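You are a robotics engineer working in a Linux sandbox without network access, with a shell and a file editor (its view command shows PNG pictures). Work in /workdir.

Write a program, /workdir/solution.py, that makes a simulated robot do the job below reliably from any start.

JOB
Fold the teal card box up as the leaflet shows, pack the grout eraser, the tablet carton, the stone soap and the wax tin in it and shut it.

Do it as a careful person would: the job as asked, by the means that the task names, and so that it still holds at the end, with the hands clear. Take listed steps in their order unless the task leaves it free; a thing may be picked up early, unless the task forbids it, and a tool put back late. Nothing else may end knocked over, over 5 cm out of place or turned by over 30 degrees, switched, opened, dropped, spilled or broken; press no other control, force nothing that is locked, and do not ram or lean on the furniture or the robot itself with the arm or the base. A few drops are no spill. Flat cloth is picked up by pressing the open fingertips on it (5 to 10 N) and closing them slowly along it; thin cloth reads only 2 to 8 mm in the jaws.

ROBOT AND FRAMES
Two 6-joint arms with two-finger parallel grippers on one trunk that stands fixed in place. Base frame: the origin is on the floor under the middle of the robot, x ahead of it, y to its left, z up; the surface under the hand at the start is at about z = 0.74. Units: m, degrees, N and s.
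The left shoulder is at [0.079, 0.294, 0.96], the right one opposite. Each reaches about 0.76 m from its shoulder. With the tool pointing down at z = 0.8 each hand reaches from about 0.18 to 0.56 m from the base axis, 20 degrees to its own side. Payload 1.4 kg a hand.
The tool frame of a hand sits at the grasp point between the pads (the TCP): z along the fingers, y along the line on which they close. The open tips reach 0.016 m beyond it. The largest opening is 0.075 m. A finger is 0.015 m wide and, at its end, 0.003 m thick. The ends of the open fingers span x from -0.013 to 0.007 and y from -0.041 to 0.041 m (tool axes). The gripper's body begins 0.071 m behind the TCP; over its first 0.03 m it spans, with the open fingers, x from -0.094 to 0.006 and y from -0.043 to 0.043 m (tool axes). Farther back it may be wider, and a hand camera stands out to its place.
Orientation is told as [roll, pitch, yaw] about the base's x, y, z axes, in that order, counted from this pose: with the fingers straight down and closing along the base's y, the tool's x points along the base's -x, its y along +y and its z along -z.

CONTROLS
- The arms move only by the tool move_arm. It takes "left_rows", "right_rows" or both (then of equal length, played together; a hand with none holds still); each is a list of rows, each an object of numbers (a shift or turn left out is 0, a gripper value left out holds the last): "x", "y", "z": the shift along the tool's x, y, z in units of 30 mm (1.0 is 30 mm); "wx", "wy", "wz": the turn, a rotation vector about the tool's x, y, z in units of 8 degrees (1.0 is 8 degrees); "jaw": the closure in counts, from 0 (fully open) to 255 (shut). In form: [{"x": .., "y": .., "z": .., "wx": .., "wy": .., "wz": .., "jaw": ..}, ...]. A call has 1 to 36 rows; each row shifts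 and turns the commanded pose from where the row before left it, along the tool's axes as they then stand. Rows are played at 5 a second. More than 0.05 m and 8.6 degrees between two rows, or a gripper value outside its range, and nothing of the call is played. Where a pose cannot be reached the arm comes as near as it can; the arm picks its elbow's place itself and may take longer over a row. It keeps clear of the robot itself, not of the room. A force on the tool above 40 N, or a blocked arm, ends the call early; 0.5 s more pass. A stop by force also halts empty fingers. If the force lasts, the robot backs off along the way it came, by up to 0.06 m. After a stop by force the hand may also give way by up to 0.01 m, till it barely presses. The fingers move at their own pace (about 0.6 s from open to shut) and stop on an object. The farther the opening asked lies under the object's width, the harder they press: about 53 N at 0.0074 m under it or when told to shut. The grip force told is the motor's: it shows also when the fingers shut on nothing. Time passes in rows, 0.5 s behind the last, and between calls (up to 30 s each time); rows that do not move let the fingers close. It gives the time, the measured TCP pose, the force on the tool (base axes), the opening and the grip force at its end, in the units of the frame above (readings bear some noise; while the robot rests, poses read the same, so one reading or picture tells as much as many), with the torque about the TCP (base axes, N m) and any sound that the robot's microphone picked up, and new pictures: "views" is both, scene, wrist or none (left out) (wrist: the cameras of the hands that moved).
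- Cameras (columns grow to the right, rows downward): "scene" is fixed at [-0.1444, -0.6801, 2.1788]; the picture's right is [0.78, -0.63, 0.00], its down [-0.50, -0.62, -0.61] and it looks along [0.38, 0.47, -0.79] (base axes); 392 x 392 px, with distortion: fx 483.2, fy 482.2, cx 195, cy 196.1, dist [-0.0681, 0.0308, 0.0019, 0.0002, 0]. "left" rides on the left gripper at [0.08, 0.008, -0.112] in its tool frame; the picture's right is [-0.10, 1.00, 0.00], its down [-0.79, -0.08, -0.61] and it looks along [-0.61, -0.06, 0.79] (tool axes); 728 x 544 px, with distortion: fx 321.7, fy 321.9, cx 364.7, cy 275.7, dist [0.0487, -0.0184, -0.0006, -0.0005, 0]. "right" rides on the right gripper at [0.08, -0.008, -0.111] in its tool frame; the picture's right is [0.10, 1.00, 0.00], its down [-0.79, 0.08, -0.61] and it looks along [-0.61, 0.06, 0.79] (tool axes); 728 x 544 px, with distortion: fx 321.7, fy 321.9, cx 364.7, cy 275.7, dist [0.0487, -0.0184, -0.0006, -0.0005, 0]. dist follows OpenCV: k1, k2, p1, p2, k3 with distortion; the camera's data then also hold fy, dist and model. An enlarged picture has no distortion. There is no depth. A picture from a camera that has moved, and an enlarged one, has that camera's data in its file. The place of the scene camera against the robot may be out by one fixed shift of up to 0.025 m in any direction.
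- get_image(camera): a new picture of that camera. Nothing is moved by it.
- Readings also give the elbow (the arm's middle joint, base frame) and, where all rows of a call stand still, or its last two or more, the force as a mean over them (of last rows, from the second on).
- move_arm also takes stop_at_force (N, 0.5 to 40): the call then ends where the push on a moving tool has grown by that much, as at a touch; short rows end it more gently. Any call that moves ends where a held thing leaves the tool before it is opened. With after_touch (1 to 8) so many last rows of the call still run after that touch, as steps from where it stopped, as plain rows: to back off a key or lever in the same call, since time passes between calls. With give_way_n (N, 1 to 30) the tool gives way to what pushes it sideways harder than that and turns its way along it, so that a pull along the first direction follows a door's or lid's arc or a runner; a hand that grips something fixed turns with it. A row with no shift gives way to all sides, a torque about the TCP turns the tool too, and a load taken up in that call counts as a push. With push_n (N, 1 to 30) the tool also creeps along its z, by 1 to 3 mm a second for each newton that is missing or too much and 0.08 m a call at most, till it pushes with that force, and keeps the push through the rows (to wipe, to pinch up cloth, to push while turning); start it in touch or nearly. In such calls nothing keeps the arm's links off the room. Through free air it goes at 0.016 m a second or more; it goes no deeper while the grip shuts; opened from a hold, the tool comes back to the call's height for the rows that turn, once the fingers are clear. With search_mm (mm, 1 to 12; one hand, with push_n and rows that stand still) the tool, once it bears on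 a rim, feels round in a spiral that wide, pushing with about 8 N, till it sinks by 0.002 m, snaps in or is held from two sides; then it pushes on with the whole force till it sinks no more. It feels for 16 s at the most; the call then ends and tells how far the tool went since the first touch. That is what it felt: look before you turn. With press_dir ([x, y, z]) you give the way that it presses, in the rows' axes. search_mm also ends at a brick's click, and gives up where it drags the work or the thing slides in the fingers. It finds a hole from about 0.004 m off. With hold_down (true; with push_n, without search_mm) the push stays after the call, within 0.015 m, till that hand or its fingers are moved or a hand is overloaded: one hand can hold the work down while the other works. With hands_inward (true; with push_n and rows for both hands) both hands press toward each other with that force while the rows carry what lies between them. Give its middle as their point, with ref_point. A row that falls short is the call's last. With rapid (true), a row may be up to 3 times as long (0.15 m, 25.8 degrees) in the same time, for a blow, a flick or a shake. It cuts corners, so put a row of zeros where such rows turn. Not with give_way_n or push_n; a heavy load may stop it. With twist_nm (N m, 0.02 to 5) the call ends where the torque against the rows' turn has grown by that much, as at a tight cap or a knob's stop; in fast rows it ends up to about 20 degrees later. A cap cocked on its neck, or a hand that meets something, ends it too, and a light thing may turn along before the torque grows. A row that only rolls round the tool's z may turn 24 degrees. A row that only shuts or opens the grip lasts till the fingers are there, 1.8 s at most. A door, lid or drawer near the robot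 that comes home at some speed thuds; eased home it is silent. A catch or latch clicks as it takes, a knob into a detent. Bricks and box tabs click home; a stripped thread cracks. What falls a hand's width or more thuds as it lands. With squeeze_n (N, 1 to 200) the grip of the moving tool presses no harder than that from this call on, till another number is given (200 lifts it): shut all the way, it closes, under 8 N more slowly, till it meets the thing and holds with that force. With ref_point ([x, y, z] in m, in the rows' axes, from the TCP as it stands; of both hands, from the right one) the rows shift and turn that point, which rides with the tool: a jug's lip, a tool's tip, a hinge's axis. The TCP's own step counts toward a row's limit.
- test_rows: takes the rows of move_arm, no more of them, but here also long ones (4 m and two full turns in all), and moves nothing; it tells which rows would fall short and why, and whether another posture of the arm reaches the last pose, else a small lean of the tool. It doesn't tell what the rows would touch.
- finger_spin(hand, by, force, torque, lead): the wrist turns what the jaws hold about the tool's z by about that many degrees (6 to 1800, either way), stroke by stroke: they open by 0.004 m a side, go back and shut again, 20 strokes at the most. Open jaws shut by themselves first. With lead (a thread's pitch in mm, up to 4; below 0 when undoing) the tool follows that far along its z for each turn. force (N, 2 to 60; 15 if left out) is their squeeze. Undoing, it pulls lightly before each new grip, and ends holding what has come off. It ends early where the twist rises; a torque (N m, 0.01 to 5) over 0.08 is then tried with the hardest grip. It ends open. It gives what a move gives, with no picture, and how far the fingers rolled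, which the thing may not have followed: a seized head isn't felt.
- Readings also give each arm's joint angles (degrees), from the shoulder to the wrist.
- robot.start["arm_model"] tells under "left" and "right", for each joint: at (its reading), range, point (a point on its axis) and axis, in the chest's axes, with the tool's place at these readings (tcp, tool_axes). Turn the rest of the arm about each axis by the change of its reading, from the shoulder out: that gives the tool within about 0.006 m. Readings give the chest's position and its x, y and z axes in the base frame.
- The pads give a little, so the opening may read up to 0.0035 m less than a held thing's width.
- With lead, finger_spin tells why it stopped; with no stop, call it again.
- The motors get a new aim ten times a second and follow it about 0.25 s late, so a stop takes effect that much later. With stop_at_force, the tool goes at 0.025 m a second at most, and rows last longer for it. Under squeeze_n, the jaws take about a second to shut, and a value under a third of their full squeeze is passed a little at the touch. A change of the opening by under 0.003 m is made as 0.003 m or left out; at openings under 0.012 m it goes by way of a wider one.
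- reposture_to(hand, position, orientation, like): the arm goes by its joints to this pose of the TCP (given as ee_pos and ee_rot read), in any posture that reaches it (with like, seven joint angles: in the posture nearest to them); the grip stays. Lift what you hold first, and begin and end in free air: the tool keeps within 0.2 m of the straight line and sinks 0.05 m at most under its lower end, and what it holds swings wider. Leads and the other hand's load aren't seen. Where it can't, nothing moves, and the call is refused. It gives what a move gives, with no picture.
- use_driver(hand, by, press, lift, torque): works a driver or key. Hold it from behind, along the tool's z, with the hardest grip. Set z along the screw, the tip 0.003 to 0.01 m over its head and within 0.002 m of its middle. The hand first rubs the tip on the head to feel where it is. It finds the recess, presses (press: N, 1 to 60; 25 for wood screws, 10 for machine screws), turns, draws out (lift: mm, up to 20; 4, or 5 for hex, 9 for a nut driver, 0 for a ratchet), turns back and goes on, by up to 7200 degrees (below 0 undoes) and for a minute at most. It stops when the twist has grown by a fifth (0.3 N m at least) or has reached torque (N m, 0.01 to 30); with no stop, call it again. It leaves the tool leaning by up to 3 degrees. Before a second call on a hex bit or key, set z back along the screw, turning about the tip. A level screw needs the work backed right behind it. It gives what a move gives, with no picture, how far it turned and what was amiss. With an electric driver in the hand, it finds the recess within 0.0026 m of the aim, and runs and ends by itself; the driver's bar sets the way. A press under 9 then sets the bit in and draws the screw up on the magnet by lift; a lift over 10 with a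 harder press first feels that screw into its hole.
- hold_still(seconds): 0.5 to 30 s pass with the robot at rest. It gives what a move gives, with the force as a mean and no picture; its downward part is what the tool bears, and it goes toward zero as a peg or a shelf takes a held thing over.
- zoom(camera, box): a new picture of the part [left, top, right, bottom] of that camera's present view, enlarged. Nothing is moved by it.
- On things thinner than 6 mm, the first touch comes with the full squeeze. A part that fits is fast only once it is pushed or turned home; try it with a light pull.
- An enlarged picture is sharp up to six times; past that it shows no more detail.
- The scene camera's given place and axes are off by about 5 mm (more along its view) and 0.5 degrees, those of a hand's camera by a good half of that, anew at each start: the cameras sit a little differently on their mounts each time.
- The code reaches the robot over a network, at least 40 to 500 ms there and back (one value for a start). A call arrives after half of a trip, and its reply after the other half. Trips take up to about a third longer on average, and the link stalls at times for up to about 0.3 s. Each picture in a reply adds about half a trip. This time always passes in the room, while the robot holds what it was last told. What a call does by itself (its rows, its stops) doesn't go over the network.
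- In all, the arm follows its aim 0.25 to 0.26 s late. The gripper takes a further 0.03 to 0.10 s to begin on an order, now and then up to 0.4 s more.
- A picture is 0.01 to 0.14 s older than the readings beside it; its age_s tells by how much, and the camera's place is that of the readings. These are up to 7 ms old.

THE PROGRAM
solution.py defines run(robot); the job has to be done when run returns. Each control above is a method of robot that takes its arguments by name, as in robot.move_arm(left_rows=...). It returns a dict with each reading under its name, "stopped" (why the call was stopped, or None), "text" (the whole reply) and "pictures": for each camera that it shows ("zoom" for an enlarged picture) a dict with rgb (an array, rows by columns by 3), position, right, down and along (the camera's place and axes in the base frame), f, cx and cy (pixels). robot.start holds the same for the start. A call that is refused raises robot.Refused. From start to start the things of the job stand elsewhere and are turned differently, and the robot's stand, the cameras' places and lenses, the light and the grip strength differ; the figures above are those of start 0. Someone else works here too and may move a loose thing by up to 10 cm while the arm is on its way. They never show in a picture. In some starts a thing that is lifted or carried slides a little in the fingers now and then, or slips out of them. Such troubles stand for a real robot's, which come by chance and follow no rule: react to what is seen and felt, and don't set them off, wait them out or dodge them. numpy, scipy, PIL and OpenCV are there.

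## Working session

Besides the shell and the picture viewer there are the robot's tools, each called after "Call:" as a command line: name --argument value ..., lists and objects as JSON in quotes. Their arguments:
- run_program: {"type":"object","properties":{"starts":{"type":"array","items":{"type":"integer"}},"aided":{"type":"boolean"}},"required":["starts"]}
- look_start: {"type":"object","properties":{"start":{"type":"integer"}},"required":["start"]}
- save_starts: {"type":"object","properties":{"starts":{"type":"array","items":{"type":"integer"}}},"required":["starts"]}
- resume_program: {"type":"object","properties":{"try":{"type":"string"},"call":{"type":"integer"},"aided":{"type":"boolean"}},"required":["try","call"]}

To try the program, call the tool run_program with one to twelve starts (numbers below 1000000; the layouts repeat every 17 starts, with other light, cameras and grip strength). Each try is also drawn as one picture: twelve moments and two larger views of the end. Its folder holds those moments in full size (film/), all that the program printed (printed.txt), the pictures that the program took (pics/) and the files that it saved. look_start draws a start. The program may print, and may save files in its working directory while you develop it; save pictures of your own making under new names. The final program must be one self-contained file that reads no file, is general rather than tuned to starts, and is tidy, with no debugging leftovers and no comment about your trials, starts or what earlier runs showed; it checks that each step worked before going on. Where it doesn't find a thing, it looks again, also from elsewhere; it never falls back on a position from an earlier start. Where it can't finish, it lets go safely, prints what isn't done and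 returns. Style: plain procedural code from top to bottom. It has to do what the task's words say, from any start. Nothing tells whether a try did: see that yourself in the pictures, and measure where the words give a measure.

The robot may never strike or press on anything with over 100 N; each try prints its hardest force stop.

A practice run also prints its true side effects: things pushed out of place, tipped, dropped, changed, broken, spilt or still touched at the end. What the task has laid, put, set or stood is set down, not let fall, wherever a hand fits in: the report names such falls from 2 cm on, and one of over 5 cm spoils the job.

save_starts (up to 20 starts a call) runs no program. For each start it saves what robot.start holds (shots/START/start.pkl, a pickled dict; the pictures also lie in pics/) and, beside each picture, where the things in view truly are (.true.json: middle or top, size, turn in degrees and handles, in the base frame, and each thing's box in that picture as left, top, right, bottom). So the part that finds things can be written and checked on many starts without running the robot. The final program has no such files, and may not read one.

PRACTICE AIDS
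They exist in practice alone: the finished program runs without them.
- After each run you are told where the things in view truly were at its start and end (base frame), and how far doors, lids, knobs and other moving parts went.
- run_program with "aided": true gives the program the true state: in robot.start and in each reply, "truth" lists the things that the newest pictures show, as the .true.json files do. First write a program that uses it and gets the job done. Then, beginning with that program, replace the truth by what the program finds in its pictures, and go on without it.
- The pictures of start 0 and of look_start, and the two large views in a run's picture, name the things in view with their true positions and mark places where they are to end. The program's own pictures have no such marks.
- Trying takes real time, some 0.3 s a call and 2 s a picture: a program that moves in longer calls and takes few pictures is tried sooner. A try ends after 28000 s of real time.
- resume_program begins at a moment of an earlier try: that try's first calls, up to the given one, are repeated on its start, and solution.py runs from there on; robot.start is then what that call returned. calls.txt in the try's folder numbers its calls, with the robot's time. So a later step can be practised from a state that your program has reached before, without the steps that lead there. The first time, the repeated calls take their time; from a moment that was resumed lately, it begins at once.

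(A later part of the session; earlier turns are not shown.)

```bash
cd /workdir; cat src/e_fold.py
```

```text
# ---------------------------------------------------------------- shifting the box

SIDES_PLACE = (365, 315, -86)
EARS_PLACE = (400, 250, -10)
WINGS_PLACE = (305, 300, -90)
MAIN_PLACE = (358, 132, -1)
SIDE_TOP = 147
EAR_IN = 82
POSTURES = list(product((8, 18, -5, 28), (0, 50, -50, 85, -85)))


def lies_free(box, gap=22):
    """Whether the box, lying so, keeps clear of the other things on the table."""
    gaps = apply(box, box_points(world.folds))[:, None] - world.obstacles
    return not ((np.hypot(gaps[..., 0], gaps[..., 1]) < gap) & (gaps[..., 2] < 10)).any()


def drag(spots, press, pull, lean, spin):
    """Set the left fingertips down on the first of these spots and lead them through the others."""
    home = shoulderward("left", pose(p=spots[0]))
    R = leaning(home, lean, turn(spin * Z) @ home)
    approach("left", way(spots[0] + 45 * Z, R, jaw=0))
    move("left", touch_down(spots[0], R, press)
         + [way(b, R, pull * unit(b - a) - press * Z, step=16) for a, b in zip(spots, spots[1:])]
         + [way(spots[-1], R, rows=2), way(spots[-1] + 45 * Z, R)])


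def slide_blank(goal):
    """One step toward the goal: drag the flat blank by its floor, or shove it round by a front ear."""
    pivot, swing = vec(0, 140, 0), np.clip(goal[2] - yaw_of(world.box), -40, 40)
    swing *= abs(swing) > 7
    angles = np.linspace(0, swing * 1.15 + 4 * np.sign(swing), 7)
    arc = [apply(about(pivot, a * Z), (-np.sign(swing) * 139, -85, 0)) for a in angles]
    shoves = [(arc, 3, 2, *posture) for posture in POSTURES]
    for aside in (0, 35, 70, 105):
        landing = on_table(goal[0] + 10 * (swing != 0), goal[1] - 40 * (swing > 0) + aside, yaw_of(world.box) + swing)
        stages = [landing @ about(pivot, -swing * share * Z) for share in (0, 0.5, 1)]
        if all(lies_free(stage) for stage in stages):
            break
    shift = (inverse(world.box) @ stages[-1])[:3, 3] * (1, 1, 0)
    if swing and np.linalg.norm(shift) < 45 - aside / 4 and rehearse(choose, drag, shoves):
        choose(drag, shoves)
        world.box = world.box @ about(pivot, swing * Z)
        return
    spots = [shoulderward("left") * (40, 28, 0) * k + CARD * Z for k in (1, 0, -1)]
    spots.sort(key=lambda spot: abs(np.linalg.norm(apply(world.box, spot + shift / 2)[:2] - (60, 300)) - 370))
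    choose(drag, [([spot, spot + shift + 12 * unit(shift)], 10, 5, *posture) for posture in POSTURES for spot in spots])
    world.box = world.box @ pose(p=shift)


def side_grip(name, y=0, pitch=0, camera=-Y, height=14):
    """A grip from above on a standing side."""
    frame, angle = crease_frame(name), world.folds[name]
    R = astride(angle, np.sign(frame[:3, 1] @ camera), pitch)
    return placed(frame, [way(along(angle) * height + y * frame[1, :3], R)])[0]


def take(hand, grip):
    approach(hand, way(grip.p - 60 * grip.R[:, 2], grip.R, jaw=36))
    move(hand, [way(grip.p, grip.R, step=15), way(grip.p, grip.R, jaw=0, rows=3)])


def carry(hand, grip, tilt=np.eye(4), press=0):
    """Bring the gripped box to where world.box says, tilted or pressed down."""
    move(hand, placed(tilt, [way(grip.p, grip.R, -press * Z, step=16, rows=3)]))


def shift_box(place, share, name, camera, pitch):
    now, grip = vec(*world.box[:2, 3], yaw_of(world.box)), side_grip(name, 0, pitch, camera, 27)
    take("left", grip)
    stages = [inverse(world.box) @ on_table(*now + (place - now) * s) for s in np.linspace(0, share, 4)[1:]]
    move("left", [placed(stage, [way(grip.p, grip.R, step=16)])[0] for stage in stages])
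    if not world.rehearsal:
        world.goods = {name: world.box @ stages[-1] @ inverse(world.box) @ T if in_the_box(name) else T for name, T in world.goods.items()}
    world.box = world.box @ stages[-1]
    let_go("left")


def move_box(place):
    """Slide the box to a place by one of its sides, in stages if the wrist can't turn that far."""
    standing = [name for name in ("side-", "side+") if world.folds[name] > 60]
    park("right")
    if not standing:
        return slide_blank(place)
    choose(shift_box, product([place], (1, 0.6, 0.35), standing, (-Y, Y), (0, 12, 24)))


def let_go(hand, opening=36):
    p, R = aimed(hand)
    move(hand, [way(p, R), way(p, R, jaw=opening, rows=3), way(p - 65 * R[:, 2], R, step=25)])


# ---------------------------------------------------------------- folding

def astride(angle, side, pitch=0):
    """Tool axes in a crease's frame for fingers on both faces of a panel at this angle, the camera to one side."""
    return tool(-along(angle) * np.cos(np.radians(pitch)) - side * Y * np.sin(np.radians(pitch)), side * Y)


def pry(name, length=45, roll=40, press=22, back=22, squeeze=12, pace=5):
    """Start a flat panel: one fingertip pins the card behind the crease while the other lifts the panel's edge."""
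    hand, frame = "left", crease_frame(name)
    side = np.sign(shoulderward(hand, frame)[1])
    outer, opening = np.sign(astride(90, side)[0, 1]), min(length + back + 8, 75)
    edge, R = vec(length + 5, 0, -CARD / 2), astride(87.5, side)
    middle = edge + (-opening / 2, 0, CARD / 2)
    approach(hand, placed(frame, [way(middle + 35 * Z, R, jaw=opening)])[0])
    move(hand, placed(frame, [way(middle + 6 * Z, R)]))
    settle(hand)
    move(hand, placed(frame, touch_down(middle, R, press * 0.7)[1:] + [way(middle, R, -press * 0.7 * Z, jaw=0, rows=2)]),
         squeeze_n=squeeze)
    width = opening - 8 if world.rehearsal else world.reply[hand + "_opening"] * 1000
    pinned = vec(length - width - 1.5, 0, CARD / 2)
    move(hand, placed(frame, [way(pinned, astride(90 + angle, side), -press * Z, finger(-outer, width))
                              for angle in np.arange(roll, -2, -pace)[::-1]]))
    move(hand, placed(frame, [way(pinned, astride(90 + roll, side), -6 * Z, finger(-outer), jaw=75, rows=2),
                              way(pinned + 45 * Z, astride(100, side), at=finger(-outer))]), squeeze_n=200)


def bend(name, top, dwell, offset, depth, pitch):
    """Take a panel between the fingers and bend it far past upright against the table, as card springs back."""
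    hand, now, flat = "left", crease_frame(name), crease_frame(name, {})
    side, angle = np.sign(shoulderward(hand, now)[1]), max(world.folds[name], 40)
    foot, R, outer = offset * side * Y, astride(angle, side, pitch), np.sign(astride(90, side)[0, 1])

    def held(angle, load=0):
        return way(foot + along(angle) * depth, astride(angle, side, pitch), -(2 + load / 110) * Z, moment=-load * Y)

    if world.folds[name] < 36:
        tip, length = finger(outer, 34), PANELS[name].length
        low = max(3 - now[2, 3] / 2, -10) + 0.25 * length * along(world.folds[name])[2]
        ways = [way(foot + (length + 17, 0, 40), R, at=tip, jaw=34), way(foot + (length + 13, 0, low), R, at=tip),
                way(foot + (length - 15, 0, low), R, at=tip, step=10), way(held(angle).p, R, jaw=10, rows=3)]
    else:
        ways = [way(foot + along(angle) * 75, R, jaw=36), way(held(angle).p, R, step=12)]
    ways = placed(now, ways + [way(held(angle).p, R, jaw=0, rows=2)])
    approach(hand, ways[0])
    angles = np.linspace(angle + 10, top, int((top - angle) / 6.5))
    move(hand, ways[1:] + placed(flat, [held(a, 2.5 * a) for a in angles]))
    wait(dwell)
    rest = 0.6 * top
    R = astride(rest, side, pitch)
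    move(hand, placed(flat, [held(a) for a in np.linspace(top, rest, 9)[1:]])
         + placed(now, [way(held(rest).p, R), way(held(rest).p, R, jaw=30, rows=2), way(foot + along(rest) * 80, R)]))
    world.folds[name] = rest


def bend_up(name, top, dwell, offset=0, depth=21):
    choose(bend, [(name, top, dwell, offset, depth, pitch) for pitch in (15, 25, 5)])


def raise_side(name):
    if world.folds[name] > 15:
        return bend_up(name, SIDE_TOP, 17)
    pry(name, roll=40 if world.folds[name] < 3 else 35)
    world.folds[name] = 20
    if world.rehearsal:
        raise_side(name)


def turn_ear(name, camera, top=153, dwell=17):
    """Take an ear from above and turn it far round its crease, as card springs back."""
    frame = crease_frame(name, {"side" + name[-1]: (world.folds["side" + name[-1]] + 90) / 2})
    up, start, rest = np.sign(frame[2, 1]) * Y, world.folds[name], 0.585 * top

    def held(angle, height=3, load=0, **more):
        return way(along(angle) * (34 + 4 * camera) + height * up, tool(-up, camera * along(angle)), -load / 100 * up,
                   moment=-load * Y, **more)

    approach("left", placed(frame, [held(start, 55, jaw=34)])[0])
    move("left", placed(frame, [held(start, step=14), held(start, jaw=0, rows=3)]
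                        + [held(a, load=3 * a) for a in np.arange(top, start, -6.9)[::-1]]))
    wait(dwell)
    move("left", placed(frame, [held(a) for a in np.linspace(top, rest, 10)[1:]]
                        + [held(rest), held(rest, jaw=24, rows=2), held(rest, 55)]))
    world.folds[name] = rest


def fold_ears(end):
    """The right hand pins the box at its front while the left folds the ears at one end in."""
    spot = vec(0, -148, CARD) if end == "front" else vec(0, -54, 42)
    hold_down("right", spot, leaning(-Y, 52, -X))
    for name in (end + " ear+", end + " ear-"):
        if world.folds[name] < EAR_IN:
            choose(turn_ear, [(name, -1), (name, 1)])
    park("left")
    lift_off("right")


def chain_way(y, z, lean, opening, force=(0, 0), **more):
    """The right hand's inner fingertip at a point of the front wall's path."""
    R = leaning(-Y, lean, -X)
    return way((10, y, z), R, (0, *force), finger(np.sign(R[1, 1]), opening), opening, **more)


def start_front():
    """The left hand tips the box up so that the right can get a finger under the front and bend it up."""
    grip, tilt = side_grip("side-", 15, -15), about(vec(0, 115, 0), -11 * X)
    take("left", grip)
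    carry("left", grip, tilt)
    approach("right", chain_way(-185, 45, 48, 0))
    move("right", [chain_way(-168, 22, 48, 0), chain_way(-138, 18, 48, 0)])
    carry("left", grip, press=12)
    move("right", [chain_way(-130, 45, 42, 0, (1.5, 2)), chain_way(-108, 70, 38, 0, (2.5, 2)),
                   chain_way(-78, 76, 34, 0, (4, 0))])
    wait(2)
    move("right", [chain_way(-125, 52, 40, 0), chain_way(-175, 60, 40, 0), chain_way(-185, 120, 30, 0, step=30)])
    world.folds.update(front=38, top=20, inner=5)
    park("right")
    carry("left", grip)
    let_go("left")


def stand_front():
    """Ways that push the front wall upright, with the right hand's inner fingertip on the inner wall."""
    front, top, inner = (world.folds[name] for name in ("front", "top", "inner"))

    def off(name, y, gap, front=front):
        return apply(panel_poses({"front": front, "top": top, "inner": inner})[name], (0, y, -gap))[1:]

    if front + top + inner > 130:
        spots = [off("front", -100, gap, a) + (38, 42) for a, gap in ((front, 20), ((front + 90) / 2, 0), (90, 0))]
        return [chain_way(spots[0][0] - 15, 130, 48, 56)] + [chain_way(*spot, 48, 56, (2 * i, 0)) for i, spot in enumerate(spots)]
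    y, z = np.minimum(off("inner", -162, 15), off("inner", -143, 13))
    lean = min(40, np.degrees(np.arcsin(min(1, (z - 14) / 52))))
    return ([chain_way(y - 20, 110, lean, 52), chain_way(y - 5, z, lean, 52)]
            + [chain_way(*off("inner", -143, 0, a), 40, 52, (2, 0)) for a in ((front + 88) / 2, 88)])


ROLL_OVER = [(-51, 75, 40, 52, (4, -2)), (-39, 64, 38, 52, (3, -5)), (-34, 49, 30, 52, (1, -7.5)),
             (-34, 32, 22, 46, (0.5, -9))]


def lock_front():
    """Push the front over the ears, roll its inner wall down and pinch it in."""
    hold_down("left", vec(0, 24, CARD), leaning(Y, 38, -X), 15)
    ways = stand_front()
    approach("right", ways[0])
    move("right", ways[1:] + [chain_way(*stop, rows=2) for stop in ROLL_OVER if stop[1] < ways[-1].p[2]])
    force = insist("right", chain_way(-36, 22, 12, 34, (1, -9)), -Z, 4, 17)
    force = insist("right", chain_way(-43, 15, 3, 25, (2, -force)), -Z, 4, 17)
    move("right", [chain_way(-50, 14, 0, 17, (2, -5), rows=2), chain_way(-63, 14, 0, 0, (1, -2), rows=3)])
    move("right", [chain_way(-63, 14, 0, 0, (1, -4)), chain_way(-63, 10, 0, 0, (1, -18), rows=4)], squeeze_n=10)
    p, R = in_box("right")
    over = vec(p[0], p[1] + 1.5, 64)
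    move("right", [way(p, R, -8 * Z, rows=2), way(p, R, -4 * Z, jaw=40, rows=3), way(over, R)], squeeze_n=200)
    move("right", [way(over, R, jaw=0, rows=2)] + touch_down(over - 16 * Z, R, 17)[1:])
    wait(2)
    lift_off("right")
    park("right")
    lift_off("left")
    world.folds.update(front=90, top=90, inner=90)


def back_way(radius, slope, force=0):
    """The left hand's shut fingertips behind the lid, so far from the back wall's foot and at this slope."""
    out = vec(0, *along(slope)[::2])
    return way(PANELS["back"].point + radius * out, turn(22 * Z) @ leaning(Y, 48, -X), force * cross(X, out), jaw=0)


def raise_back(pitch):
    """The right hand tips the box up so that the left can get under the lid and raise the back wall."""
    grip, tilt = side_grip("side+", -18, pitch), about(vec(0, -66.5, 0), 8 * X)
    park("left")
    take("right", grip)
    carry("right", grip, tilt)
    approach("left", back_way(250, 14))
    move("left", [back_way(235, 5), back_way(188, 6)])
    carry("right", grip, press=10)
    move("left", [back_way(*stop) for stop in ((186, 25, 0.5), (178, 45, 1), (152, 60, 1.5), (122, 71, 2), (98, 82, 2.5),
                                               (95, 91, 3.5))])
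    move("left", [back_way(*stop) for stop in ((115, 74), (155, 58), (200, 36), (245, 32))])
    world.folds.update(back=35, lid=12)
    park("left")
    carry("right", grip)
    let_go("right")


def lid_way(back, lid, push=0, press=0, reach=62, opening=42, rows=2):
    """The left hand's front fingertip on the lid, so far from its hinge; on a low lid both fingertips lie flat."""
    frame = crease_frame("lid", {"back": back}) @ pose(turn(-lid * Y))
    R, force = leaning(Y, min(180 - back - lid, 48), -X), vec(0, -push, -press)
    lever = frame[:3, 0] * (min(reach, 180 / max(press, 1)) - reach)
    return way(apply(frame, (reach, 0, -2)), R, force, finger(-np.sign(R[1, 1]), opening), opening, rows=rows,
               moment=cross(lever, force))


def front_way(y, z, push=0, press=0, rows=1):
    return way((0, y, z), leaning(-Y, 50, -X), (0, push, -press), jaw=0, rows=rows)


def flap_way(lid, flap, push, press=0, rows=2):
    """The right hand's shut fingertips on the flap, pushing against its spring."""
    T = panel_poses({"back": 91 - push / 2, "lid": lid, "flap": flap})["flap"]
    return way(apply(T, (0, 260, -2)), leaning(-Y, 50, -X), push * T[:3, 2] - press * Z, jaw=0, rows=rows)


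def lower_lid():
    """The right hand stops the box while the left pushes the back upright and the lid over, so that the wings go in."""
    park("left")
    approach("right", front_way(-105, 75))
    move("right", [front_way(-85, 38), front_way(-70, 38, 2)])
    back, lid = world.folds["back"], world.folds["lid"]
    path = [lid_way(*stop) for stop in ((52, 12, 2, 0, 80, 0), (58, 12, 2.5, 0.5, 62, 0), (68, 14, 2.5, 1, 62, 20),
                                        (80, 18, 3, 1), (91, 23, 3, 1), (91, 40, 3, 2), (91, 54, 2.5, 3))
            if stop[0] + stop[1] > back + lid]
    start, off = lid_way(back - 6, lid, 0, 0, 100, 0), 45 * Y
    approach("left", way(start.p + off + (0, 10, 25), start.R, at=start.at, jaw=start.jaw))
    move("left", [way(start.p + off, start.R, at=start.at), start] + path + [lid_way(90, 62, 2, 5, rows=3)])


def tuck_flap():
    """The left holds the lid half shut, the right bends the flap in, and both bring it down behind the front wall."""
    move("right", [front_way(-105, 42), front_way(-100, 100), flap_way(63, 52, 0), flap_way(64, 70, 1.5), flap_way(65, 85, 3)])
    move("left", [lid_way(90, 62, 4, 6)])
    force = insist("right", flap_way(66, 110, 4), Y, 3, 9)
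    together([lid_way(90, 78, 4, 7, rows=5)], [flap_way(80, 108, force, 1, rows=5)])
    together([lid_way(90, 85, 0, 9, rows=4)], [front_way(-75, 54, rows=4)])
    move("right", [front_way(-110, 100)])
    park("right")


def press_lid():
    """Press the lid level with both fingertips, and keep it so while its creases give."""
    move("left", [lid_way(89, 92, 0.5, 13, rows=4)])
    wait(12)
    lift_off("left", 120)
    world.folds.update(back=87, lid=90, flap=88)


def shut_lid():
    lower_lid()
    tuck_flap()
    press_lid()


def press_lid_again():
    start = lid_way(88, world.folds["lid"])
    approach("left", way(start.p + 50 * Z, start.R, at=start.at, jaw=start.jaw))
    move("left", [start])
    press_lid()


def open_lid(spin):
    """The right hand pins the front wall while the left sweeps the lid back down to the table."""
    poses, R = panel_poses(world.folds), turn(spin * Z) @ leaning(Y, 0, -X)
    edge = apply(poses["flap"], (0, 271, 0))
    start = vec(0, edge[1] - 22, min(edge[2], apply(poses["lid"], (0, 234, 0))[2]) - 28)
    slope = np.degrees(np.arctan2(start[2], start[1] - 66.5))
    hold_down("right", vec(0, -54, 42), leaning(-Y, 52, -X))
    approach("left", way(start + 70 * Z, R, jaw=0))
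    arc = [way(vec(0, 66.5, 4) + 128 * along(a)[[1, 0, 2]], R, step=14) for a in np.arange(0, slope - 8, 15)[::-1]]
    move("left", [way(start, R)] + arc + [way(arc[-1].p, R, -4 * Z, rows=2)])
    wait(3)
    move("left", [way(arc[-1].p + (0, -30, 50), R), way(arc[-1].p + (0, -70, 160), R)])
    world.folds.update(back=25, lid=20)
    park("left")
    lift_off("right")
```

```bash
cd /workdir; cat src/a_core.py src/b_box.py
```

```text
from contextlib import suppress
from itertools import islice, product
from types import SimpleNamespace

import cv2
import numpy as np
from scipy.ndimage import map_coordinates
from scipy.optimize import least_squares
from scipy.spatial.transform import Rotation

# Lengths are in mm, forces in N and angles in degrees; only joint angles are in radians.
HANDS = ("left", "right")
OTHER = {"left": "right", "right": "left"}
SIDE = {"left": 1, "right": -1}
X, Y, Z = np.eye(3)
TABLE = 740.0
TIP = np.array([-1.5, 0.0, 16.0])
STIFFNESS = np.array([75, 75, 80, 15, 11, 10]) * 1000.0
FRICTION_LAG = np.radians([0.15, 0.8, 0.7, 0.4, 0.4, 0.4])
FLEX = np.array([0, 0.9, 0.5, 7.5, 0, 0]) * 1e-6
BACKLASH = np.radians([0, 0, 0, 0.15, 0.25, 0.25])
USUAL_ERRORS = np.r_[np.zeros(13), -0.7, np.zeros(3)]
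ERROR_SPREAD = np.r_[0.5, 0.4, 0.5, 2, 1.5, 2.5, [0.22] * 3, [2.7] * 3, 0.3, 0.25, 10, 5, 2]

world = SimpleNamespace()


class Trouble(Exception):
    """A step that could not be brought off."""


# ---------------------------------------------------------------- geometry

def vec(*v):
    return np.array(v, float)


def unit(v):
    return np.asarray(v, float) / np.linalg.norm(v)


def turn(rotation_vector):
    return cv2.Rodrigues(np.radians(np.asarray(rotation_vector, float)))[0]


def turn_of(R):
    return np.degrees(Rotation.from_matrix(R).as_rotvec())


def pose(R=np.eye(3), p=(0, 0, 0)):
    T = np.eye(4)
    T[:3, :3], T[:3, 3] = R, p
    return T


def apply(T, points):
    return np.asarray(points, float) @ T[:3, :3].T + T[:3, 3]


def inverse(T):
    return pose(T[:3, :3].T, -T[:3, :3].T @ T[:3, 3])


def about(point, rotation_vector):
    R = turn(rotation_vector)
    return pose(R, point - R @ point)


def nudge(six):
    return pose(turn(six[:3]), six[3:])


def tool(z, x):
    """Tool axes with the fingers along z and the camera's side toward x."""
    z = unit(z)
    x = unit(np.asarray(x, float) - z * np.dot(z, x))
    return np.stack([x, np.cross(z, x), z], 1)


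def leaning(toward, angle, x):
    """Tool axes that lean from straight down toward a direction, with the camera's side toward x."""
    return tool(-Z * np.cos(np.radians(angle)) - unit(toward) * np.sin(np.radians(angle)), x)


def on_table(x, y, yaw):
    return pose(turn(yaw * Z), (x, y, TABLE))


def yaw_of(T):
    return np.degrees(np.arctan2(T[1, 0], T[0, 0]))


def heading(angle):
    return vec(np.cos(np.radians(angle)), np.sin(np.radians(angle)), 0)


# ---------------------------------------------------------------- arms

def make_arm(start, hand):
    model, used = start["arm_model"][hand], [0, 1, 3, 4, 5, 6]
    chest = pose(np.array(start["chest axes"]).T, np.array(start["chest position"]) * 1000)
    axes = np.array(model["axis"])[used] @ chest[:3, :3].T
    home = pose(Rotation.from_matrix(np.array(model["tool_axes"]).T).as_matrix(), np.array(model["tcp"]) * 1000)
    told = SimpleNamespace(zero=np.radians(model["at"])[used], limits=np.radians(model["range"])[used],
                           points=apply(chest, np.array(model["point"])[used] * 1000),
                           axes=axes / np.linalg.norm(axes, axis=1)[:, None], home=chest @ home)
    return SimpleNamespace(**vars(told), told=told, jaw=0.0)


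def set_errors(arm, errors):
    """Make the arm's true chain from the told one: joint offsets, the camera's seat, the base's tilt and shift."""
    told = arm.told
    base = pose(p=errors[14:]) @ about(told.points[0], (*errors[12:14], 0))
    arm.zero, arm.camera = told.zero - np.radians(errors[:6]), arm.seat @ nudge(errors[6:12])
    arm.points, arm.axes, arm.home = apply(base, told.points), told.axes @ base[:3, :3].T, base @ told.home


def chain(arm, q):
    """The tool's pose, and a point on each joint's axis with its direction."""
    R, t, points, axes = np.eye(3), np.zeros(3), np.empty((6, 3)), np.empty((6, 3))
    for i in range(6):
        points[i], axes[i] = R @ arm.points[i] + t, R @ arm.axes[i]
        R = R @ cv2.Rodrigues(arm.axes[i] * (q[i] - arm.zero[i]))[0]
        t = points[i] - R @ arm.points[i]
    return pose(R, t) @ arm.home, points, axes


def cross(a, b):
    return a[..., [1, 2, 0]] * b[..., [2, 0, 1]] - a[..., [2, 0, 1]] * b[..., [1, 2, 0]]


def solve_joints(arm, goal, q, rounds=40, margin=0.0):
    """Joint angles that bring the tool nearest to goal, and the miss that is left."""
    for _ in range(rounds):
        T, points, axes = chain(arm, q)
        miss = np.r_[goal[:3, 3] - T[:3, 3], 200 * cv2.Rodrigues(goal[:3, :3] @ T[:3, :3].T)[0].ravel()]
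        if abs(miss).max() < 0.02:
            break
        J = np.hstack([cross(axes, T[:3, 3] - points), 200 * axes]).T
        step = np.linalg.solve(J.T @ J + 10 * np.eye(6), J.T @ miss)
        q = np.clip(q + step * min(1, 0.4 / abs(step).max()), arm.limits[:, 0] + margin, arm.limits[:, 1] - margin)
    return q, np.linalg.norm(miss)


def sag(arm, q):
    """How far the links hang beyond the motors' readings under their own weight."""
    T, points, axes = chain(arm, q)
    torque = np.zeros(6)
    for mass, centre, last in ((0.9, points[1:3].mean(0), 1), (1.2, points[2:4].mean(0), 2),
                               (0.4, points[4], 3), (0.7, apply(T, (-40, 0, -130)), 5)):
        torque[:last + 1] += (cross(axes, centre - points) @ (-9.81 * mass * Z))[:last + 1]
    return FLEX * torque + BACKLASH * np.tanh(torque / 100)


def read_pose(hand):
    R = Rotation.from_euler("xyz", world.reply[hand + "_ee_rot"], degrees=True).as_matrix() @ np.diag([-1, 1, -1])
    return pose(R, np.array(world.reply[hand + "_ee_pos"]) * 1000)


def read_joints(hand):
    rough = np.radians(world.reply[hand + "_joint angles"])[[0, 1, 3, 4, 5, 6]]
    return solve_joints(world.arms[hand].told, read_pose(hand), rough, 3)[0]


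def true_joints(hand):
    arm, q = world.arms[hand], read_joints(hand)
    return q + sag(arm, q)


def tool_pose(hand):
    return chain(world.arms[hand], true_joints(hand))[0]


def rebase(hand):
    """Take up planning from where the arm now rests."""
    arm = world.arms[hand]
    arm.command, arm.q, arm.trim = read_pose(hand), true_joints(hand), np.zeros(6)
    arm.push, arm.lag = np.zeros(6), np.zeros(6)


def begin(robot):
    world.robot, world.reply, world.rehearsal, world.clicks = robot, robot.start, 0, 0
    world.box, world.folds, world.live = on_table(420, 100, 0), dict.fromkeys(PANELS, 0.0), []
    world.goods, world.tray, world.tray_home, world.obstacles = {}, None, None, np.zeros((0, 3))
    world.arms = {hand: make_arm(robot.start, hand) for hand in HANDS}
    for hand, arm in world.arms.items():
        arm.seat = inverse(read_pose(hand)) @ camera_pose(robot.start["pictures"][hand])
        set_errors(arm, USUAL_ERRORS)
        rebase(hand)


def call(control, **arguments):
    """Use one of the robot's controls and take in its reply."""
    try:
        world.reply = world.reply | getattr(world.robot, control)(**arguments)
    except world.robot.Refused as refusal:
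        world.reply = world.reply | {"stopped": str(refusal), "text": "", "pictures": {}}
    if "out of reach" in world.reply["text"]:
        world.reply["stopped"] = "out of reach"
    if "heard" in world.reply["text"]:
        world.clicks += world.reply["text"].split("heard")[1].split("\n")[0].count("click")


# ---------------------------------------------------------------- motion

def way(p, R, force=(0, 0, 0), at=TIP, jaw=None, step=20, rows=1, moment=(0, 0, 0)):
    """A waypoint in the box's frame: the tool's point `at` goes to p and pushes there with `force`."""
    return SimpleNamespace(p=np.asarray(p, float), R=R, force=np.asarray(force, float), at=np.asarray(at, float),
                           jaw=jaw, step=step, rows=rows, moment=np.asarray(moment, float))


def placed(frame, ways):
    """Waypoints given in another frame."""
    R = frame[:3, :3]
    return [way(apply(frame, w.p), R @ w.R, R @ w.force, w.at, w.jaw, w.step, w.rows, R @ w.moment) for w in ways]


def trace(hand, ways, box):
    """Joint angles, joint loads and jaw orders, row by row, for straight runs through the waypoints."""
    arm = world.arms[hand]
    q, push, samples = arm.q, arm.push, []
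    for w in ways:
        T, before = chain(arm, q)[0], push
        p0, p1, spin = apply(T, w.at), apply(box, w.p), turn_of(box[:3, :3] @ w.R @ T[:3, :3].T)
        n = int(np.ceil(max(w.rows, np.linalg.norm(p1 - p0) / w.step, np.linalg.norm(spin) / 7)))
        for s in np.arange(1, n + 1) / n:
            R, p = turn(spin * s) @ T[:3, :3], p0 + (p1 - p0) * s
            q, miss = solve_joints(arm, pose(R, p - R @ w.at), q, 12)
            if miss > 8 or world.rehearsal and not easy(hand, q):
                raise Trouble(f"the {hand} hand can't reach")
            _, points, axes = chain(arm, q)
            push = before * (1 - s) + s * (cross(axes, p - points) @ box[:3, :3] @ w.force + axes @ box[:3, :3] @ w.moment)
            samples.append((q, push, w.jaw))
    return samples


def commands(hand, samples, reach, swing):
    """Rows that lead the soft joints through the samples, ahead by their friction and load."""
    arm, rows = world.arms[hand], []
    for q, push, jaw in samples:
        arm.lag = np.clip(arm.lag + (q - arm.q) / np.radians(0.15), -1, 1)
        arm.trim = arm.trim * np.exp(-abs(q - arm.q) / np.radians(4))
        arm.q, arm.push = q, push
        aim = q - sag(arm, q) + push / STIFFNESS + arm.lag * FRICTION_LAG + arm.trim
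        goal = chain(arm.told, np.clip(aim, *arm.limits.T))[0]
        change = inverse(arm.command) @ goal
        shift, spin = change[:3, 3], turn_of(change[:3, :3])
        n = int(np.ceil(max(1, np.linalg.norm(shift) / reach, np.linalg.norm(spin) / swing)))
        group = []
        for i in range(n):
            values = np.r_[turn(-spin * i / n) @ shift / n / 30, spin / n / 8]
            group.append(dict(zip(("x", "y", "z", "wx", "wy", "wz"), map(float, values))))
        if jaw is not None:
            arm.jaw = group[0]["jaw"] = float(np.clip(255 * (1 - jaw / 75), 0, 255))
        rows.append(group)
        arm.command = goal
    return rows


def play(samples, **options):
    """Play the hands' samples together; returns why they were stopped, if they were."""
    if world.rehearsal:
        for hand, run in samples.items():
            world.arms[hand].q, world.arms[hand].push, _ = run[-1]
        return None
    limits = (140, 24) if options.get("rapid") else (48, 8.3)
    groups = {hand: commands(hand, s, *limits) for hand, s in samples.items()}
    rows = {hand: [] for hand in groups}
    for i in range(max(map(len, groups.values()))):
        for hand in groups:
            rows[hand] += groups[hand][i] if i < len(groups[hand]) else []
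        longest = max(map(len, rows.values()))
        for hand in groups:
            rows[hand] += [{"x": 0.0}] * (longest - len(rows[hand]))
    for i in range(0, longest, 36):
        call("move_arm", **{hand + "_rows": r[i:i + 36] for hand, r in rows.items()}, **options)
        if world.reply["stopped"]:
            for hand in HANDS:
                rebase(hand)
            break
    return world.reply["stopped"]


def move(hand, ways, **options):
    stopped = play({hand: trace(hand, ways, world.box)}, **options)
    if stopped:
        raise Trouble(stopped)


    stopped = play({"left": trace("left", left, world.box), "right": trace("right", right, world.box)})
    if stopped:
        raise Trouble(stopped)


def wait(seconds):
    if not world.rehearsal:
        call("hold_still", seconds=seconds)


def settle(hand, within=1.2, at=TIP):
    """Work off what friction has left of the last move; only in free air."""
    arm = world.arms[hand]
    for _ in range(0 if world.rehearsal else 4):
        q = true_joints(hand)
        if np.linalg.norm(apply(chain(arm, q)[0], at) - apply(chain(arm, arm.q)[0], at)) < within:
            return
        short = arm.q - q
        matters = abs(short) > np.radians([0.05, 0.08, 0.08, 0.15, 0.15, 0.3])
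        onward = matters & (short * arm.lag > 0)
        arm.trim = np.where(onward, arm.trim + 0.6 * short, np.where(matters, 0, arm.trim))
        arm.lag = np.where(matters & ~onward, np.sign(short), arm.lag)
        play({hand: [(arm.q, arm.push, None)] * 2})


def joint_run(start, goal, pace=14):
    """A straight run in joint space, row by row."""
    n = int(np.ceil(max(1, (np.degrees(abs(goal - start)) * (1.6, 1.6, 1.3, 1, 1, 0.7)).max() / pace)))
    return np.linspace(start, goal, n + 1)[1:]


def in_box(hand, at=TIP):
    """Where a point of the tool is, and the tool's axes, in the box's frame."""
    T = inverse(world.box) @ tool_pose(hand)
    return apply(T, at), T[:3, :3]


def finger(sign, opening=75.0):
    """The inner edge of one fingertip, in the tool's frame."""
    return TIP + sign * opening / 2 * Y


# ---------------------------------------------------------------- the box

CARD = 2.8


def mirrored(half):
    return half + [(-x, y) for x, y in half[::-1]]


def make_panels():
    """Each panel of the flat blank: its parent, a point on its crease, the crease's direction and its outline."""
    panels = {
        "floor": (None, None, None, mirrored([(86.5, -66.5), (86.5, 66.5)])),
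        "front": ("floor", (0, -66.5), -X, mirrored([(88.3, -111.8), (88.3, -66.5)])),
        "top": ("front", (0, -111.8), -X, mirrored([(83.7, -118.4), (84, -111.8)])),
        "inner": ("top", (0, -118.4), -X, mirrored([(29.3, -161.6), (32.5, -164.6), (62.7, -164.6), (66, -161.6),
                                                    (80.7, -161.6), (83.7, -118.4)])),
        "back": ("floor", (0, 66.5), X, mirrored([(86.5, 66.5), (86.5, 112)])),
        "lid": ("back", (0, 112), X, mirrored([(82.7, 112), (82.7, 234.5)])),
        "flap": ("lid", (0, 234.5), X, mirrored([(77, 234.5), (65.2, 270.8)])),
    }
    for s, mark in ((1, "+"), (-1, "-")):
        for name, parent, point, axis, outline in (
                ("side", "floor", (86.5, 0), -s * Y, [(86.5, -63.3), (131.4, -63.3), (131.4, 63.3), (86.5, 63.3)]),
                ("front ear", "side" + mark, (110, -63.3), -X,
                 [(90, -121.8), (119.5, -121.8), (129.6, -101.3), (129.6, -63.3), (90, -63.3)]),
                ("back ear", "side" + mark, (110, 63.3), X,
                 [(90, 63.3), (129.5, 63.3), (129.5, 95.2), (119.5, 115.3), (90, 115.3)]),
                ("wing", "lid", (82.2, 185), -s * Y, [(82.7, 118), (89.5, 119.8), (97, 125), (103.7, 132.2), (111.5, 144),
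                                                    (118.7, 158.4), (118.7, 213), (82.7, 227.8)])):
            panels[name + mark] = (parent, (s * point[0], point[1]), axis, [(s * x, y) for x, y in outline][::s])
    return {name: SimpleNamespace(parent=parent, point=point and vec(*point, CARD / 2), axis=axis,
                                  outline=np.array(outline, float), corners=np.c_[outline, [CARD / 2] * len(outline)],
                                  top=point and np.c_[[np.sign(point[0]) * 129.6] * 12, point[1] + axis[0] * np.linspace(4, 36, 12), [CARD / 2] * 12],
                                  length=parent and (np.subtract(outline, point) @ cross(Z, axis)[:2]).max())
            for name, (parent, point, axis, outline) in panels.items()}


PANELS = make_panels()
SLOTS = [np.array([(s * 29.3, -62.4), (s * 29.3, -57.5), (s * 66.1, -57.5), (s * 66.1, -62.4)][::s]) for s in (1, -1)]


def panel_poses(folds):
    poses = {"floor": np.eye(4)}
    for name, panel in PANELS.items():
        if panel.parent:
            poses[name] = poses[panel.parent] @ about(panel.point, panel.axis * folds.get(name, 0))
    return poses


def crease_frame(name, folds=None):
    """The middle of a crease, with x across it as if its panel lay flat and z toward the inside of the box."""
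    panel = PANELS[name]
    axes = np.stack([cross(Z, panel.axis), -panel.axis, Z], 1)
    return panel_poses(world.folds if folds is None else folds)[panel.parent] @ pose(axes, panel.point)


def along(angle):
    """The direction of a panel folded by this angle, in its crease's frame."""
    return vec(np.cos(np.radians(angle)), 0, np.sin(np.radians(angle)))


def box_points(folds):
    """Points round the edges of all panels, in the box's frame."""
    poses = panel_poses(folds)
    rims = {name: rim(panel.outline, 20)[0] for name, panel in PANELS.items()}
    return np.vstack([apply(poses[name], np.c_[points, np.full(len(points), CARD)]) for name, points in rims.items()])


def within(outline, points):
    """Which of the points lie within the outline."""
    a, b = outline[:, None], np.roll(outline, -1, 0)[:, None]
    x, y = points[..., 0].ravel(), points[..., 1].ravel()
    straddles = (a[..., 1] > y) != (b[..., 1] > y)
    beyond = x < a[..., 0] + (y - a[..., 1]) * (b[..., 0] - a[..., 0]) / (b[..., 1] - a[..., 1] + 1e-9)
    return ((straddles & beyond).sum(0) % 2 == 1).reshape(points.shape[:-1])


def rim(outline, spacing):
    """Points along an anticlockwise outline, with the outward direction at each."""
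    points, outward = [], []
    for a, b in zip(outline, np.roll(outline, -1, 0)):
        length = np.linalg.norm(b - a)
        along = (b - a) / length
        for s in np.arange(2.5, length - 2, spacing):
            points.append(a + along * s)
            outward.append((along[1], -along[0]))
    return np.array(points), np.array(outward)


def is_cut(points, outward):
    """Which rim points lie on a cut edge rather than on a crease."""
    return ~np.any([within(panel.outline, points + 4.5 * outward) for panel in PANELS.values()], 0)


def blank_rim():
    parts = [rim(outline, 3) for outline in [panel.outline for panel in PANELS.values()] + SLOTS]
    points, outward = map(np.vstack, zip(*parts))
    free = is_cut(points, outward)
    free[-len(parts[-1][0]) * 2:] = True
    return np.c_[points[free], np.full(free.sum(), CARD)], np.c_[outward[free], np.zeros(free.sum())]


def make_rims():
    parts = [rim(panel.outline, 5) for panel in PANELS.values()]
    points, outward = map(np.vstack, zip(*parts))
    panel = np.repeat(range(len(parts)), [len(part[0]) for part in parts])
    return SimpleNamespace(panel=panel, points=np.c_[points, 0 * panel], outward=np.c_[outward, 0 * panel], cut=is_cut(points, outward))


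RIMS = make_rims()
```

```bash
cd /workdir; cat src/d_moves.py src/g_main.py
```

```text
# ---------------------------------------------------------------- getting about

HULL = np.array([(x, y, z) for z, xs, ys in ((16, (0,), (-40, 0, 40)), (-20, (-38, 4), (-45, 0, 45)),
                                             (-60, (-95, -45, 6), (-55, 0, 55)), (-105, (55, 105), (-24, 24)),
                                             (-150, (-75, -15), (-30, 30))) for x in xs for y in ys], float)
SOLID = HULL * np.where(HULL[:, 2:] > -30, (1, 0.2, 1), 1)


def joints_for(hand, w, box=None, q=None, margin=1):
    """Joint angles for a waypoint, or None if it is out of reach."""
    arm, box = world.arms[hand], world.box if box is None else box
    R = box[:3, :3] @ w.R
    q, miss = solve_joints(arm, pose(R, apply(box, w.p) - R @ w.at), arm.zero if q is None else q, 30, np.radians(margin))
    return q if miss < 1 else None


def body_gap(hand, q):
    """How far the fingers, the gripper's motor and the camera stay ahead of the robot's own body."""
    centre, motor, camera = apply(chain(world.arms[hand], q)[0], [(0, 0, 0), (-44, 0, -125), (85, 0, -115)])
    return min(centre[0] - 232, motor[0] - 212, camera[0] - (195 if camera[2] < 935 else 150))


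def easy(hand, q, margin=None):
    """Whether a posture keeps a margin from the joints' ends, the robot's body and the things not being worked on."""
    arm, margin = world.arms[hand], margin or world.rehearsal
    low, high = np.degrees(arm.limits.T)
    low[2] = 18
    if (np.degrees(q) < low + margin).any() or (np.degrees(q) > high - margin).any():
        return False
    gaps = apply(chain(arm, q)[0], SOLID)[:, None] - world.obstacles
    clash = world.rehearsal and ((np.hypot(gaps[..., 0], gaps[..., 1]) < 22) & (gaps[..., 2] < 8)).any()
    return body_gap(hand, q) > 2 * margin and not clash


def rehearse(step, *arguments, margin=2, box=None):
    """Whether a step can be done in easy postures; it is tried on the model alone."""
    kept = world.arms, world.box, world.folds, world.obstacles, world.rehearsal
    world.folds = dict(world.folds)
    world.arms = {hand: SimpleNamespace(**vars(arm)) for hand, arm in world.arms.items()}
    world.box, world.rehearsal = world.box if box is None else box, max(margin, world.rehearsal)
    try:
        step(*arguments)
        return True
    except Trouble:
        return False
    finally:
        world.arms, world.box, world.folds, world.obstacles, world.rehearsal = kept


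def choose(step, options):
    """Do a step with the first of the options that is within reach."""
    for option in options:
        if rehearse(step, *option):
            return step(*option)
    raise Trouble("out of reach")


def headroom(hand, qs):
    """How far the hand stays above the table and all that is on it, at each of these joint angles."""
    hull = np.array([apply(chain(world.arms[hand], q)[0], HULL) for q in qs])
    things = np.vstack([apply(world.box, box_points(world.folds)), world.obstacles])
    near = np.linalg.norm(hull[:, :, None, :2] - things[:, :2], axis=-1) < 30
    return (hull[..., 2] - np.where(near, things[:, 2], TABLE).max(-1)).min(-1)


def shifted(hand, q, by):
    arm = world.arms[hand]
    return solve_joints(arm, pose(p=by) @ chain(arm, q)[0], q, margin=0.03)[0]


def route(hand, goal):
    """Samples of a run to these joint angles that passes over everything."""
    start, best = world.arms[hand].q, None
    for by in (0 * Z, 40 * Z, 80 * Z, 80 * Z + 40 * X, 140 * Z, 140 * Z + 40 * X, 200 * Z):
        ends = [shifted(hand, q, by) for q in (start, goal)]
        crossing = np.linspace(*ends, 12)
        room = min(headroom(hand, crossing).min(), 15 + min(body_gap(hand, q) for q in crossing))
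        if best is None or room > best[0]:
            best = room, [start, *ends, goal] if by.any() else [start, goal]
        if room > 15:
            break
    return best[1]


def astray(hand):
    return not world.rehearsal and np.linalg.norm((read_pose(hand) - world.arms[hand].command)[:3, 3]) > 22


def travel(goals, jaw=None):
    """Bring hands through free air to the given joint angles; an arm whose aim has slipped is sent again."""
    for _ in range(2):
        samples = {}
        for hand, goal in goals.items():
            stops = [world.arms[hand].q, goal] if world.rehearsal else route(hand, goal)
            samples[hand] = [(q, np.zeros(6), jaw) for a, b in zip(stops, stops[1:]) for q in joint_run(a, b)]
            samples[hand].append(samples[hand][-1])
        stopped = play(samples, rapid=True)
        if stopped:
            raise Trouble(stopped)
        if any(map(astray, goals)):
            wait(1)
        goals = {hand: goal for hand, goal in goals.items() if astray(hand)}
        if not goals:
            return
        for hand in goals:
            arm = world.arms[hand]
            arm.command, arm.q = chain(arm.told, read_joints(hand) + arm.lag * FRICTION_LAG)[0], true_joints(hand)


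def approach(hand, w):
    goal = joints_for(hand, w)
    if goal is None:
        raise Trouble(f"the {hand} hand can't reach")
    travel({hand: goal}, w.jaw)


def parking(hand):
    arm = world.arms[hand]
    return solve_joints(arm, pose(tool(-Z, -X), (300, SIDE[hand] * 430, 980)), arm.zero)[0]


def park(*hands):
    goals = {hand: parking(hand) for hand in hands if abs(world.arms[hand].q - parking(hand)).max() > 0.1}
    if goals and not world.rehearsal:
        travel(goals)


def aimed(hand, at=TIP):
    """Where a point of the tool was last sent, and the tool's axes, in the box's frame."""
    arm = world.arms[hand]
    T = inverse(world.box) @ chain(arm, arm.q)[0]
    return apply(T, at), T[:3, :3]


def shoulderward(hand, frame=np.eye(4)):
    """The level direction to the hand's shoulder from a frame's origin, in that frame."""
    T = world.box @ frame
    return T[:3, :3].T @ unit((world.arms[hand].points[0] - T[:3, 3]) * (1, 1, 0))


def touch_down(spot, R, press):
    """Ways that set the fingertips down gently and then press."""
    return [way(spot + 12 * Z, R), way(spot - 2 * Z, R, step=7), way(spot, R, -press * Z, rows=3)]


def hold_down(hand, spot, R, press=13):
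    """Pin the box to the table with the shut fingertips."""
    park(OTHER[hand])
    approach(hand, way((*spot[:2], 90), R, jaw=0))
    move(hand, touch_down(spot, R, press))


def insist(hand, w, direction, within=5, limit=20):
    """Push ever harder in a direction till the tool gets to the waypoint; gives the force that it took."""
    force = w.force @ direction
    for _ in range(4):
        move(hand, [way(w.p, w.R, w.force + (force - w.force @ direction) * direction, w.at, w.jaw, rows=2)])
        short = (w.p - in_box(hand, w.at)[0]) @ direction
        if world.rehearsal or short < within or force >= limit:
            break
        force = min(force + 0.4 * short, limit)
    return force


def lift_off(hand, height=90):
    p, R = aimed(hand)
    move(hand, [way(p, R, rows=2), way((*p[:2], height), R, step=35)])


# ---------------------------------------------------------------- the job

def back_off():
    """Set down what is held, let go, and lift low hands clear."""
    for hand in HANDS:
        (p, R), opening = aimed(hand), world.reply[hand + "_opening"] * 1000
        gripping = world.arms[hand].jaw > 250 and opening > 1
        ways = [way((*p[:2], 12), R, step=10)] if gripping and opening > 20 and p[2] > 20 else []
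        p = ways[0].p if ways else p
        if p[2] < 130:
            away = p + 12 * Z - 35 * R[:, 2]
            ways += [way(p, R, jaw=opening + 20 if gripping else None, rows=3), way(p + 12 * Z, R), way(away, R), way(away + 60 * Z, R)]
        for w in ways:
            with suppress(Trouble):
                move(hand, [w], squeeze_n=200)


def try_once(what, check, step, *arguments):
    """Do a step, let go if it goes wrong, and look at what came of it."""
    try:
        step(*arguments)
    except Trouble as trouble:
        print(f"Trouble with {what}: {trouble}.")
        back_off()
    try:
        check()
    except Trouble:
        back_off()
        check()


def attempt(what, done, check, step, *arguments, tries=4):
    """Try a step till it is seen to be done."""
    for _ in range(tries):
        if not done():
            try_once(what, check, step, *arguments)
    if not done():
        raise Trouble(f"{what} didn't succeed")


def find_place(usual, step, *arguments):
    """The place nearest to the usual one where the box lies free and the step is within easy reach."""
    shifts = sorted(product((0, -20, 20, -40, 40), (0, 30, -30, 60, 90), (0, 10, -10, 20, -20, 30)),
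                    key=lambda shift: np.linalg.norm(vec(*shift) * (1, 1, 2)))
    for margin, shift in product((7, 4), shifts):
        place = np.add(usual, shift)
        if lies_free(on_table(*place)) and rehearse(step, *arguments, margin=margin, box=on_table(*place)):
            return place
    raise Trouble("there is no room")


def make_room(usual, step, *arguments):
    """Move the box if a step can't be done where it lies."""
    if not rehearse(step, *arguments):
        place = find_place(usual, step, *arguments)
        attempt("moving the box", lambda: rehearse(step, *arguments), survey, move_box, place, tries=14)


def at_place(usual, step, *arguments):
    make_room(usual, step, *arguments)
    step(*arguments)


def fold(what, names, least, usual, step, *arguments, tries=4, also=lambda: True):
    """Do a folding step till the panels are seen to stand at the least angle."""
    attempt(what, lambda: all(world.folds[name] > angle for name, angle in zip(names, least)) and also(),
            lambda: survey(*names), at_place, usual, step, *arguments, tries=tries)


def move_tray(goal, check):
    def arrived():
        return np.linalg.norm((world.tray - goal)[:3, 3]) < 20 and abs(yaw_of(inverse(goal) @ world.tray)) < 12

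    grips = list(product([goal], ((83, 0), (-83, 0), (0, 108), (0, -108)), (1, -1), (0, 15)))
    attempt("moving the tray", arrived, check, choose, slide_tray, grips)


def find_goods_and_tray():
    find_goods(*GOODS)
    find_tray()


def clear_the_way():
    """Find the goods, and slide their tray aside if it lies where both hands have to work."""
    find_goods_and_tray()
    intrusion = max([y for x, y, _ in world.obstacles if x < 480], default=0)
    if intrusion > 45:
        world.tray_home = world.tray
        move_tray(pose(p=(15 - intrusion) * Y) @ world.tray, find_goods_and_tray)


def raise_sides():
    for name in ("side+", "side-"):
        fold("raising a side", [name], [80], SIDES_PLACE, raise_side, name, tries=9)
    world.live += [name for name in PANELS if "ear" in name]


def close_front():
    chain_names = ["front", "top", "inner"]
    fold("folding the front ears", ["front ear+", "front ear-"], [EAR_IN] * 2, EARS_PLACE, fold_ears, "front")
    fold("raising the front wall", chain_names, [20], EARS_PLACE, start_front)
    world.clicks = 0
    fold("locking the front wall", chain_names, [78], MAIN_PLACE, lock_front, tries=6, also=lambda: world.clicks)
    locked = chain_names + ["front ear+", "front ear-", "side+", "side-"]
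    world.folds.update(dict.fromkeys(locked, 90))
    world.live = [name for name in world.live if name not in locked]


def close_back():
    fold("folding the back ears", ["back ear+", "back ear-"], [EAR_IN] * 2, MAIN_PLACE, fold_ears, "back")
    fold("raising the back wall", ["back", "lid", "flap"], [25], MAIN_PLACE, choose, raise_back, [(15,), (25,), (35,)])


def shape_lid():
    for name in ("wing-", "wing+"):
        fold("folding a wing", [name], [86], WINGS_PLACE, bend_up, name, 154, 20, -10, 19)
    fold("folding the flap", ["flap"], [48], MAIN_PLACE, bend_up, "flap", 114, 0.5, 18, 19)


def packed(name):
    """Whether a thing lies in the box, clear of where the lid's wings and flap come down."""
    return in_the_box(name, (78.5, 60))


def pack_and_shut():
    for name in GOODS:
        if not packed(name):
            pack(name)
    shut_lid()


def check_packing(name):
    find_goods(name)
    survey()


def pack_goods():
    for _ in range(3):
        with suppress(Trouble):
            make_room(MAIN_PLACE, pack_and_shut)
        for name in GOODS:
            attempt(f"packing the {name}", lambda: packed(name), lambda: check_packing(name), at_place, MAIN_PLACE, pack, name, tries=5)
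        make_room(MAIN_PLACE, shut_lid)
        find_goods(*GOODS)
        if all(map(packed, GOODS)):
            return
    raise Trouble("the goods don't lie in the box")


def check_lid():
    survey("back", "lid", "flap")


def lid_beyond(back, lid):
    return world.folds["back"] > back and world.folds["lid"] > lid


def close_lid():
    """Shut the lid; if it springs open, lay it back and see to the wings, the flap and the goods before the next try."""
    for _ in range(4):
        try_once("shutting the lid", check_lid, at_place, MAIN_PLACE, shut_lid)
        if lid_beyond(72, 70) and not lid_beyond(82, 85):
            try_once("pressing the lid", check_lid, at_place, MAIN_PLACE, press_lid_again)
        if lid_beyond(79, 82):
            return
        attempt("opening the lid", lambda: world.folds["back"] + world.folds["lid"] < 72, check_lid,
                at_place, MAIN_PLACE, choose, open_lid, [(0,), (25,), (50,)])
        shape_lid()
        pack_goods()
    raise Trouble("the lid doesn't stay shut")


def put_tray_back():
    if world.tray_home is not None:
        world.goods, world.obstacles = {}, apply(world.tray_home, TRAY_TOP)
        attempt("pushing the box aside", lambda: lies_free(world.box), survey, push_box_aside, tries=5)
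        move_tray(world.tray_home, find_tray)


def run(robot):
    begin(robot)
    steps = {"find the blank": find_blank, "find the goods": clear_the_way, "raise the sides": raise_sides,
             "fold and lock the front wall": close_front, "raise the back wall": close_back,
             "fold the lid's wings and flap": shape_lid, "pack the goods": pack_goods, "shut the lid": close_lid,
             "put the tray back": put_tray_back}
    try:
        for name in list(steps):
            steps[name]()
            del steps[name]
    except Trouble as trouble:
        print(f"Stopped, as {trouble}. Not done: {'; '.join(steps)}.")
        back_off()
    for hand in HANDS:
        with suppress(Trouble):
            park(hand)
```

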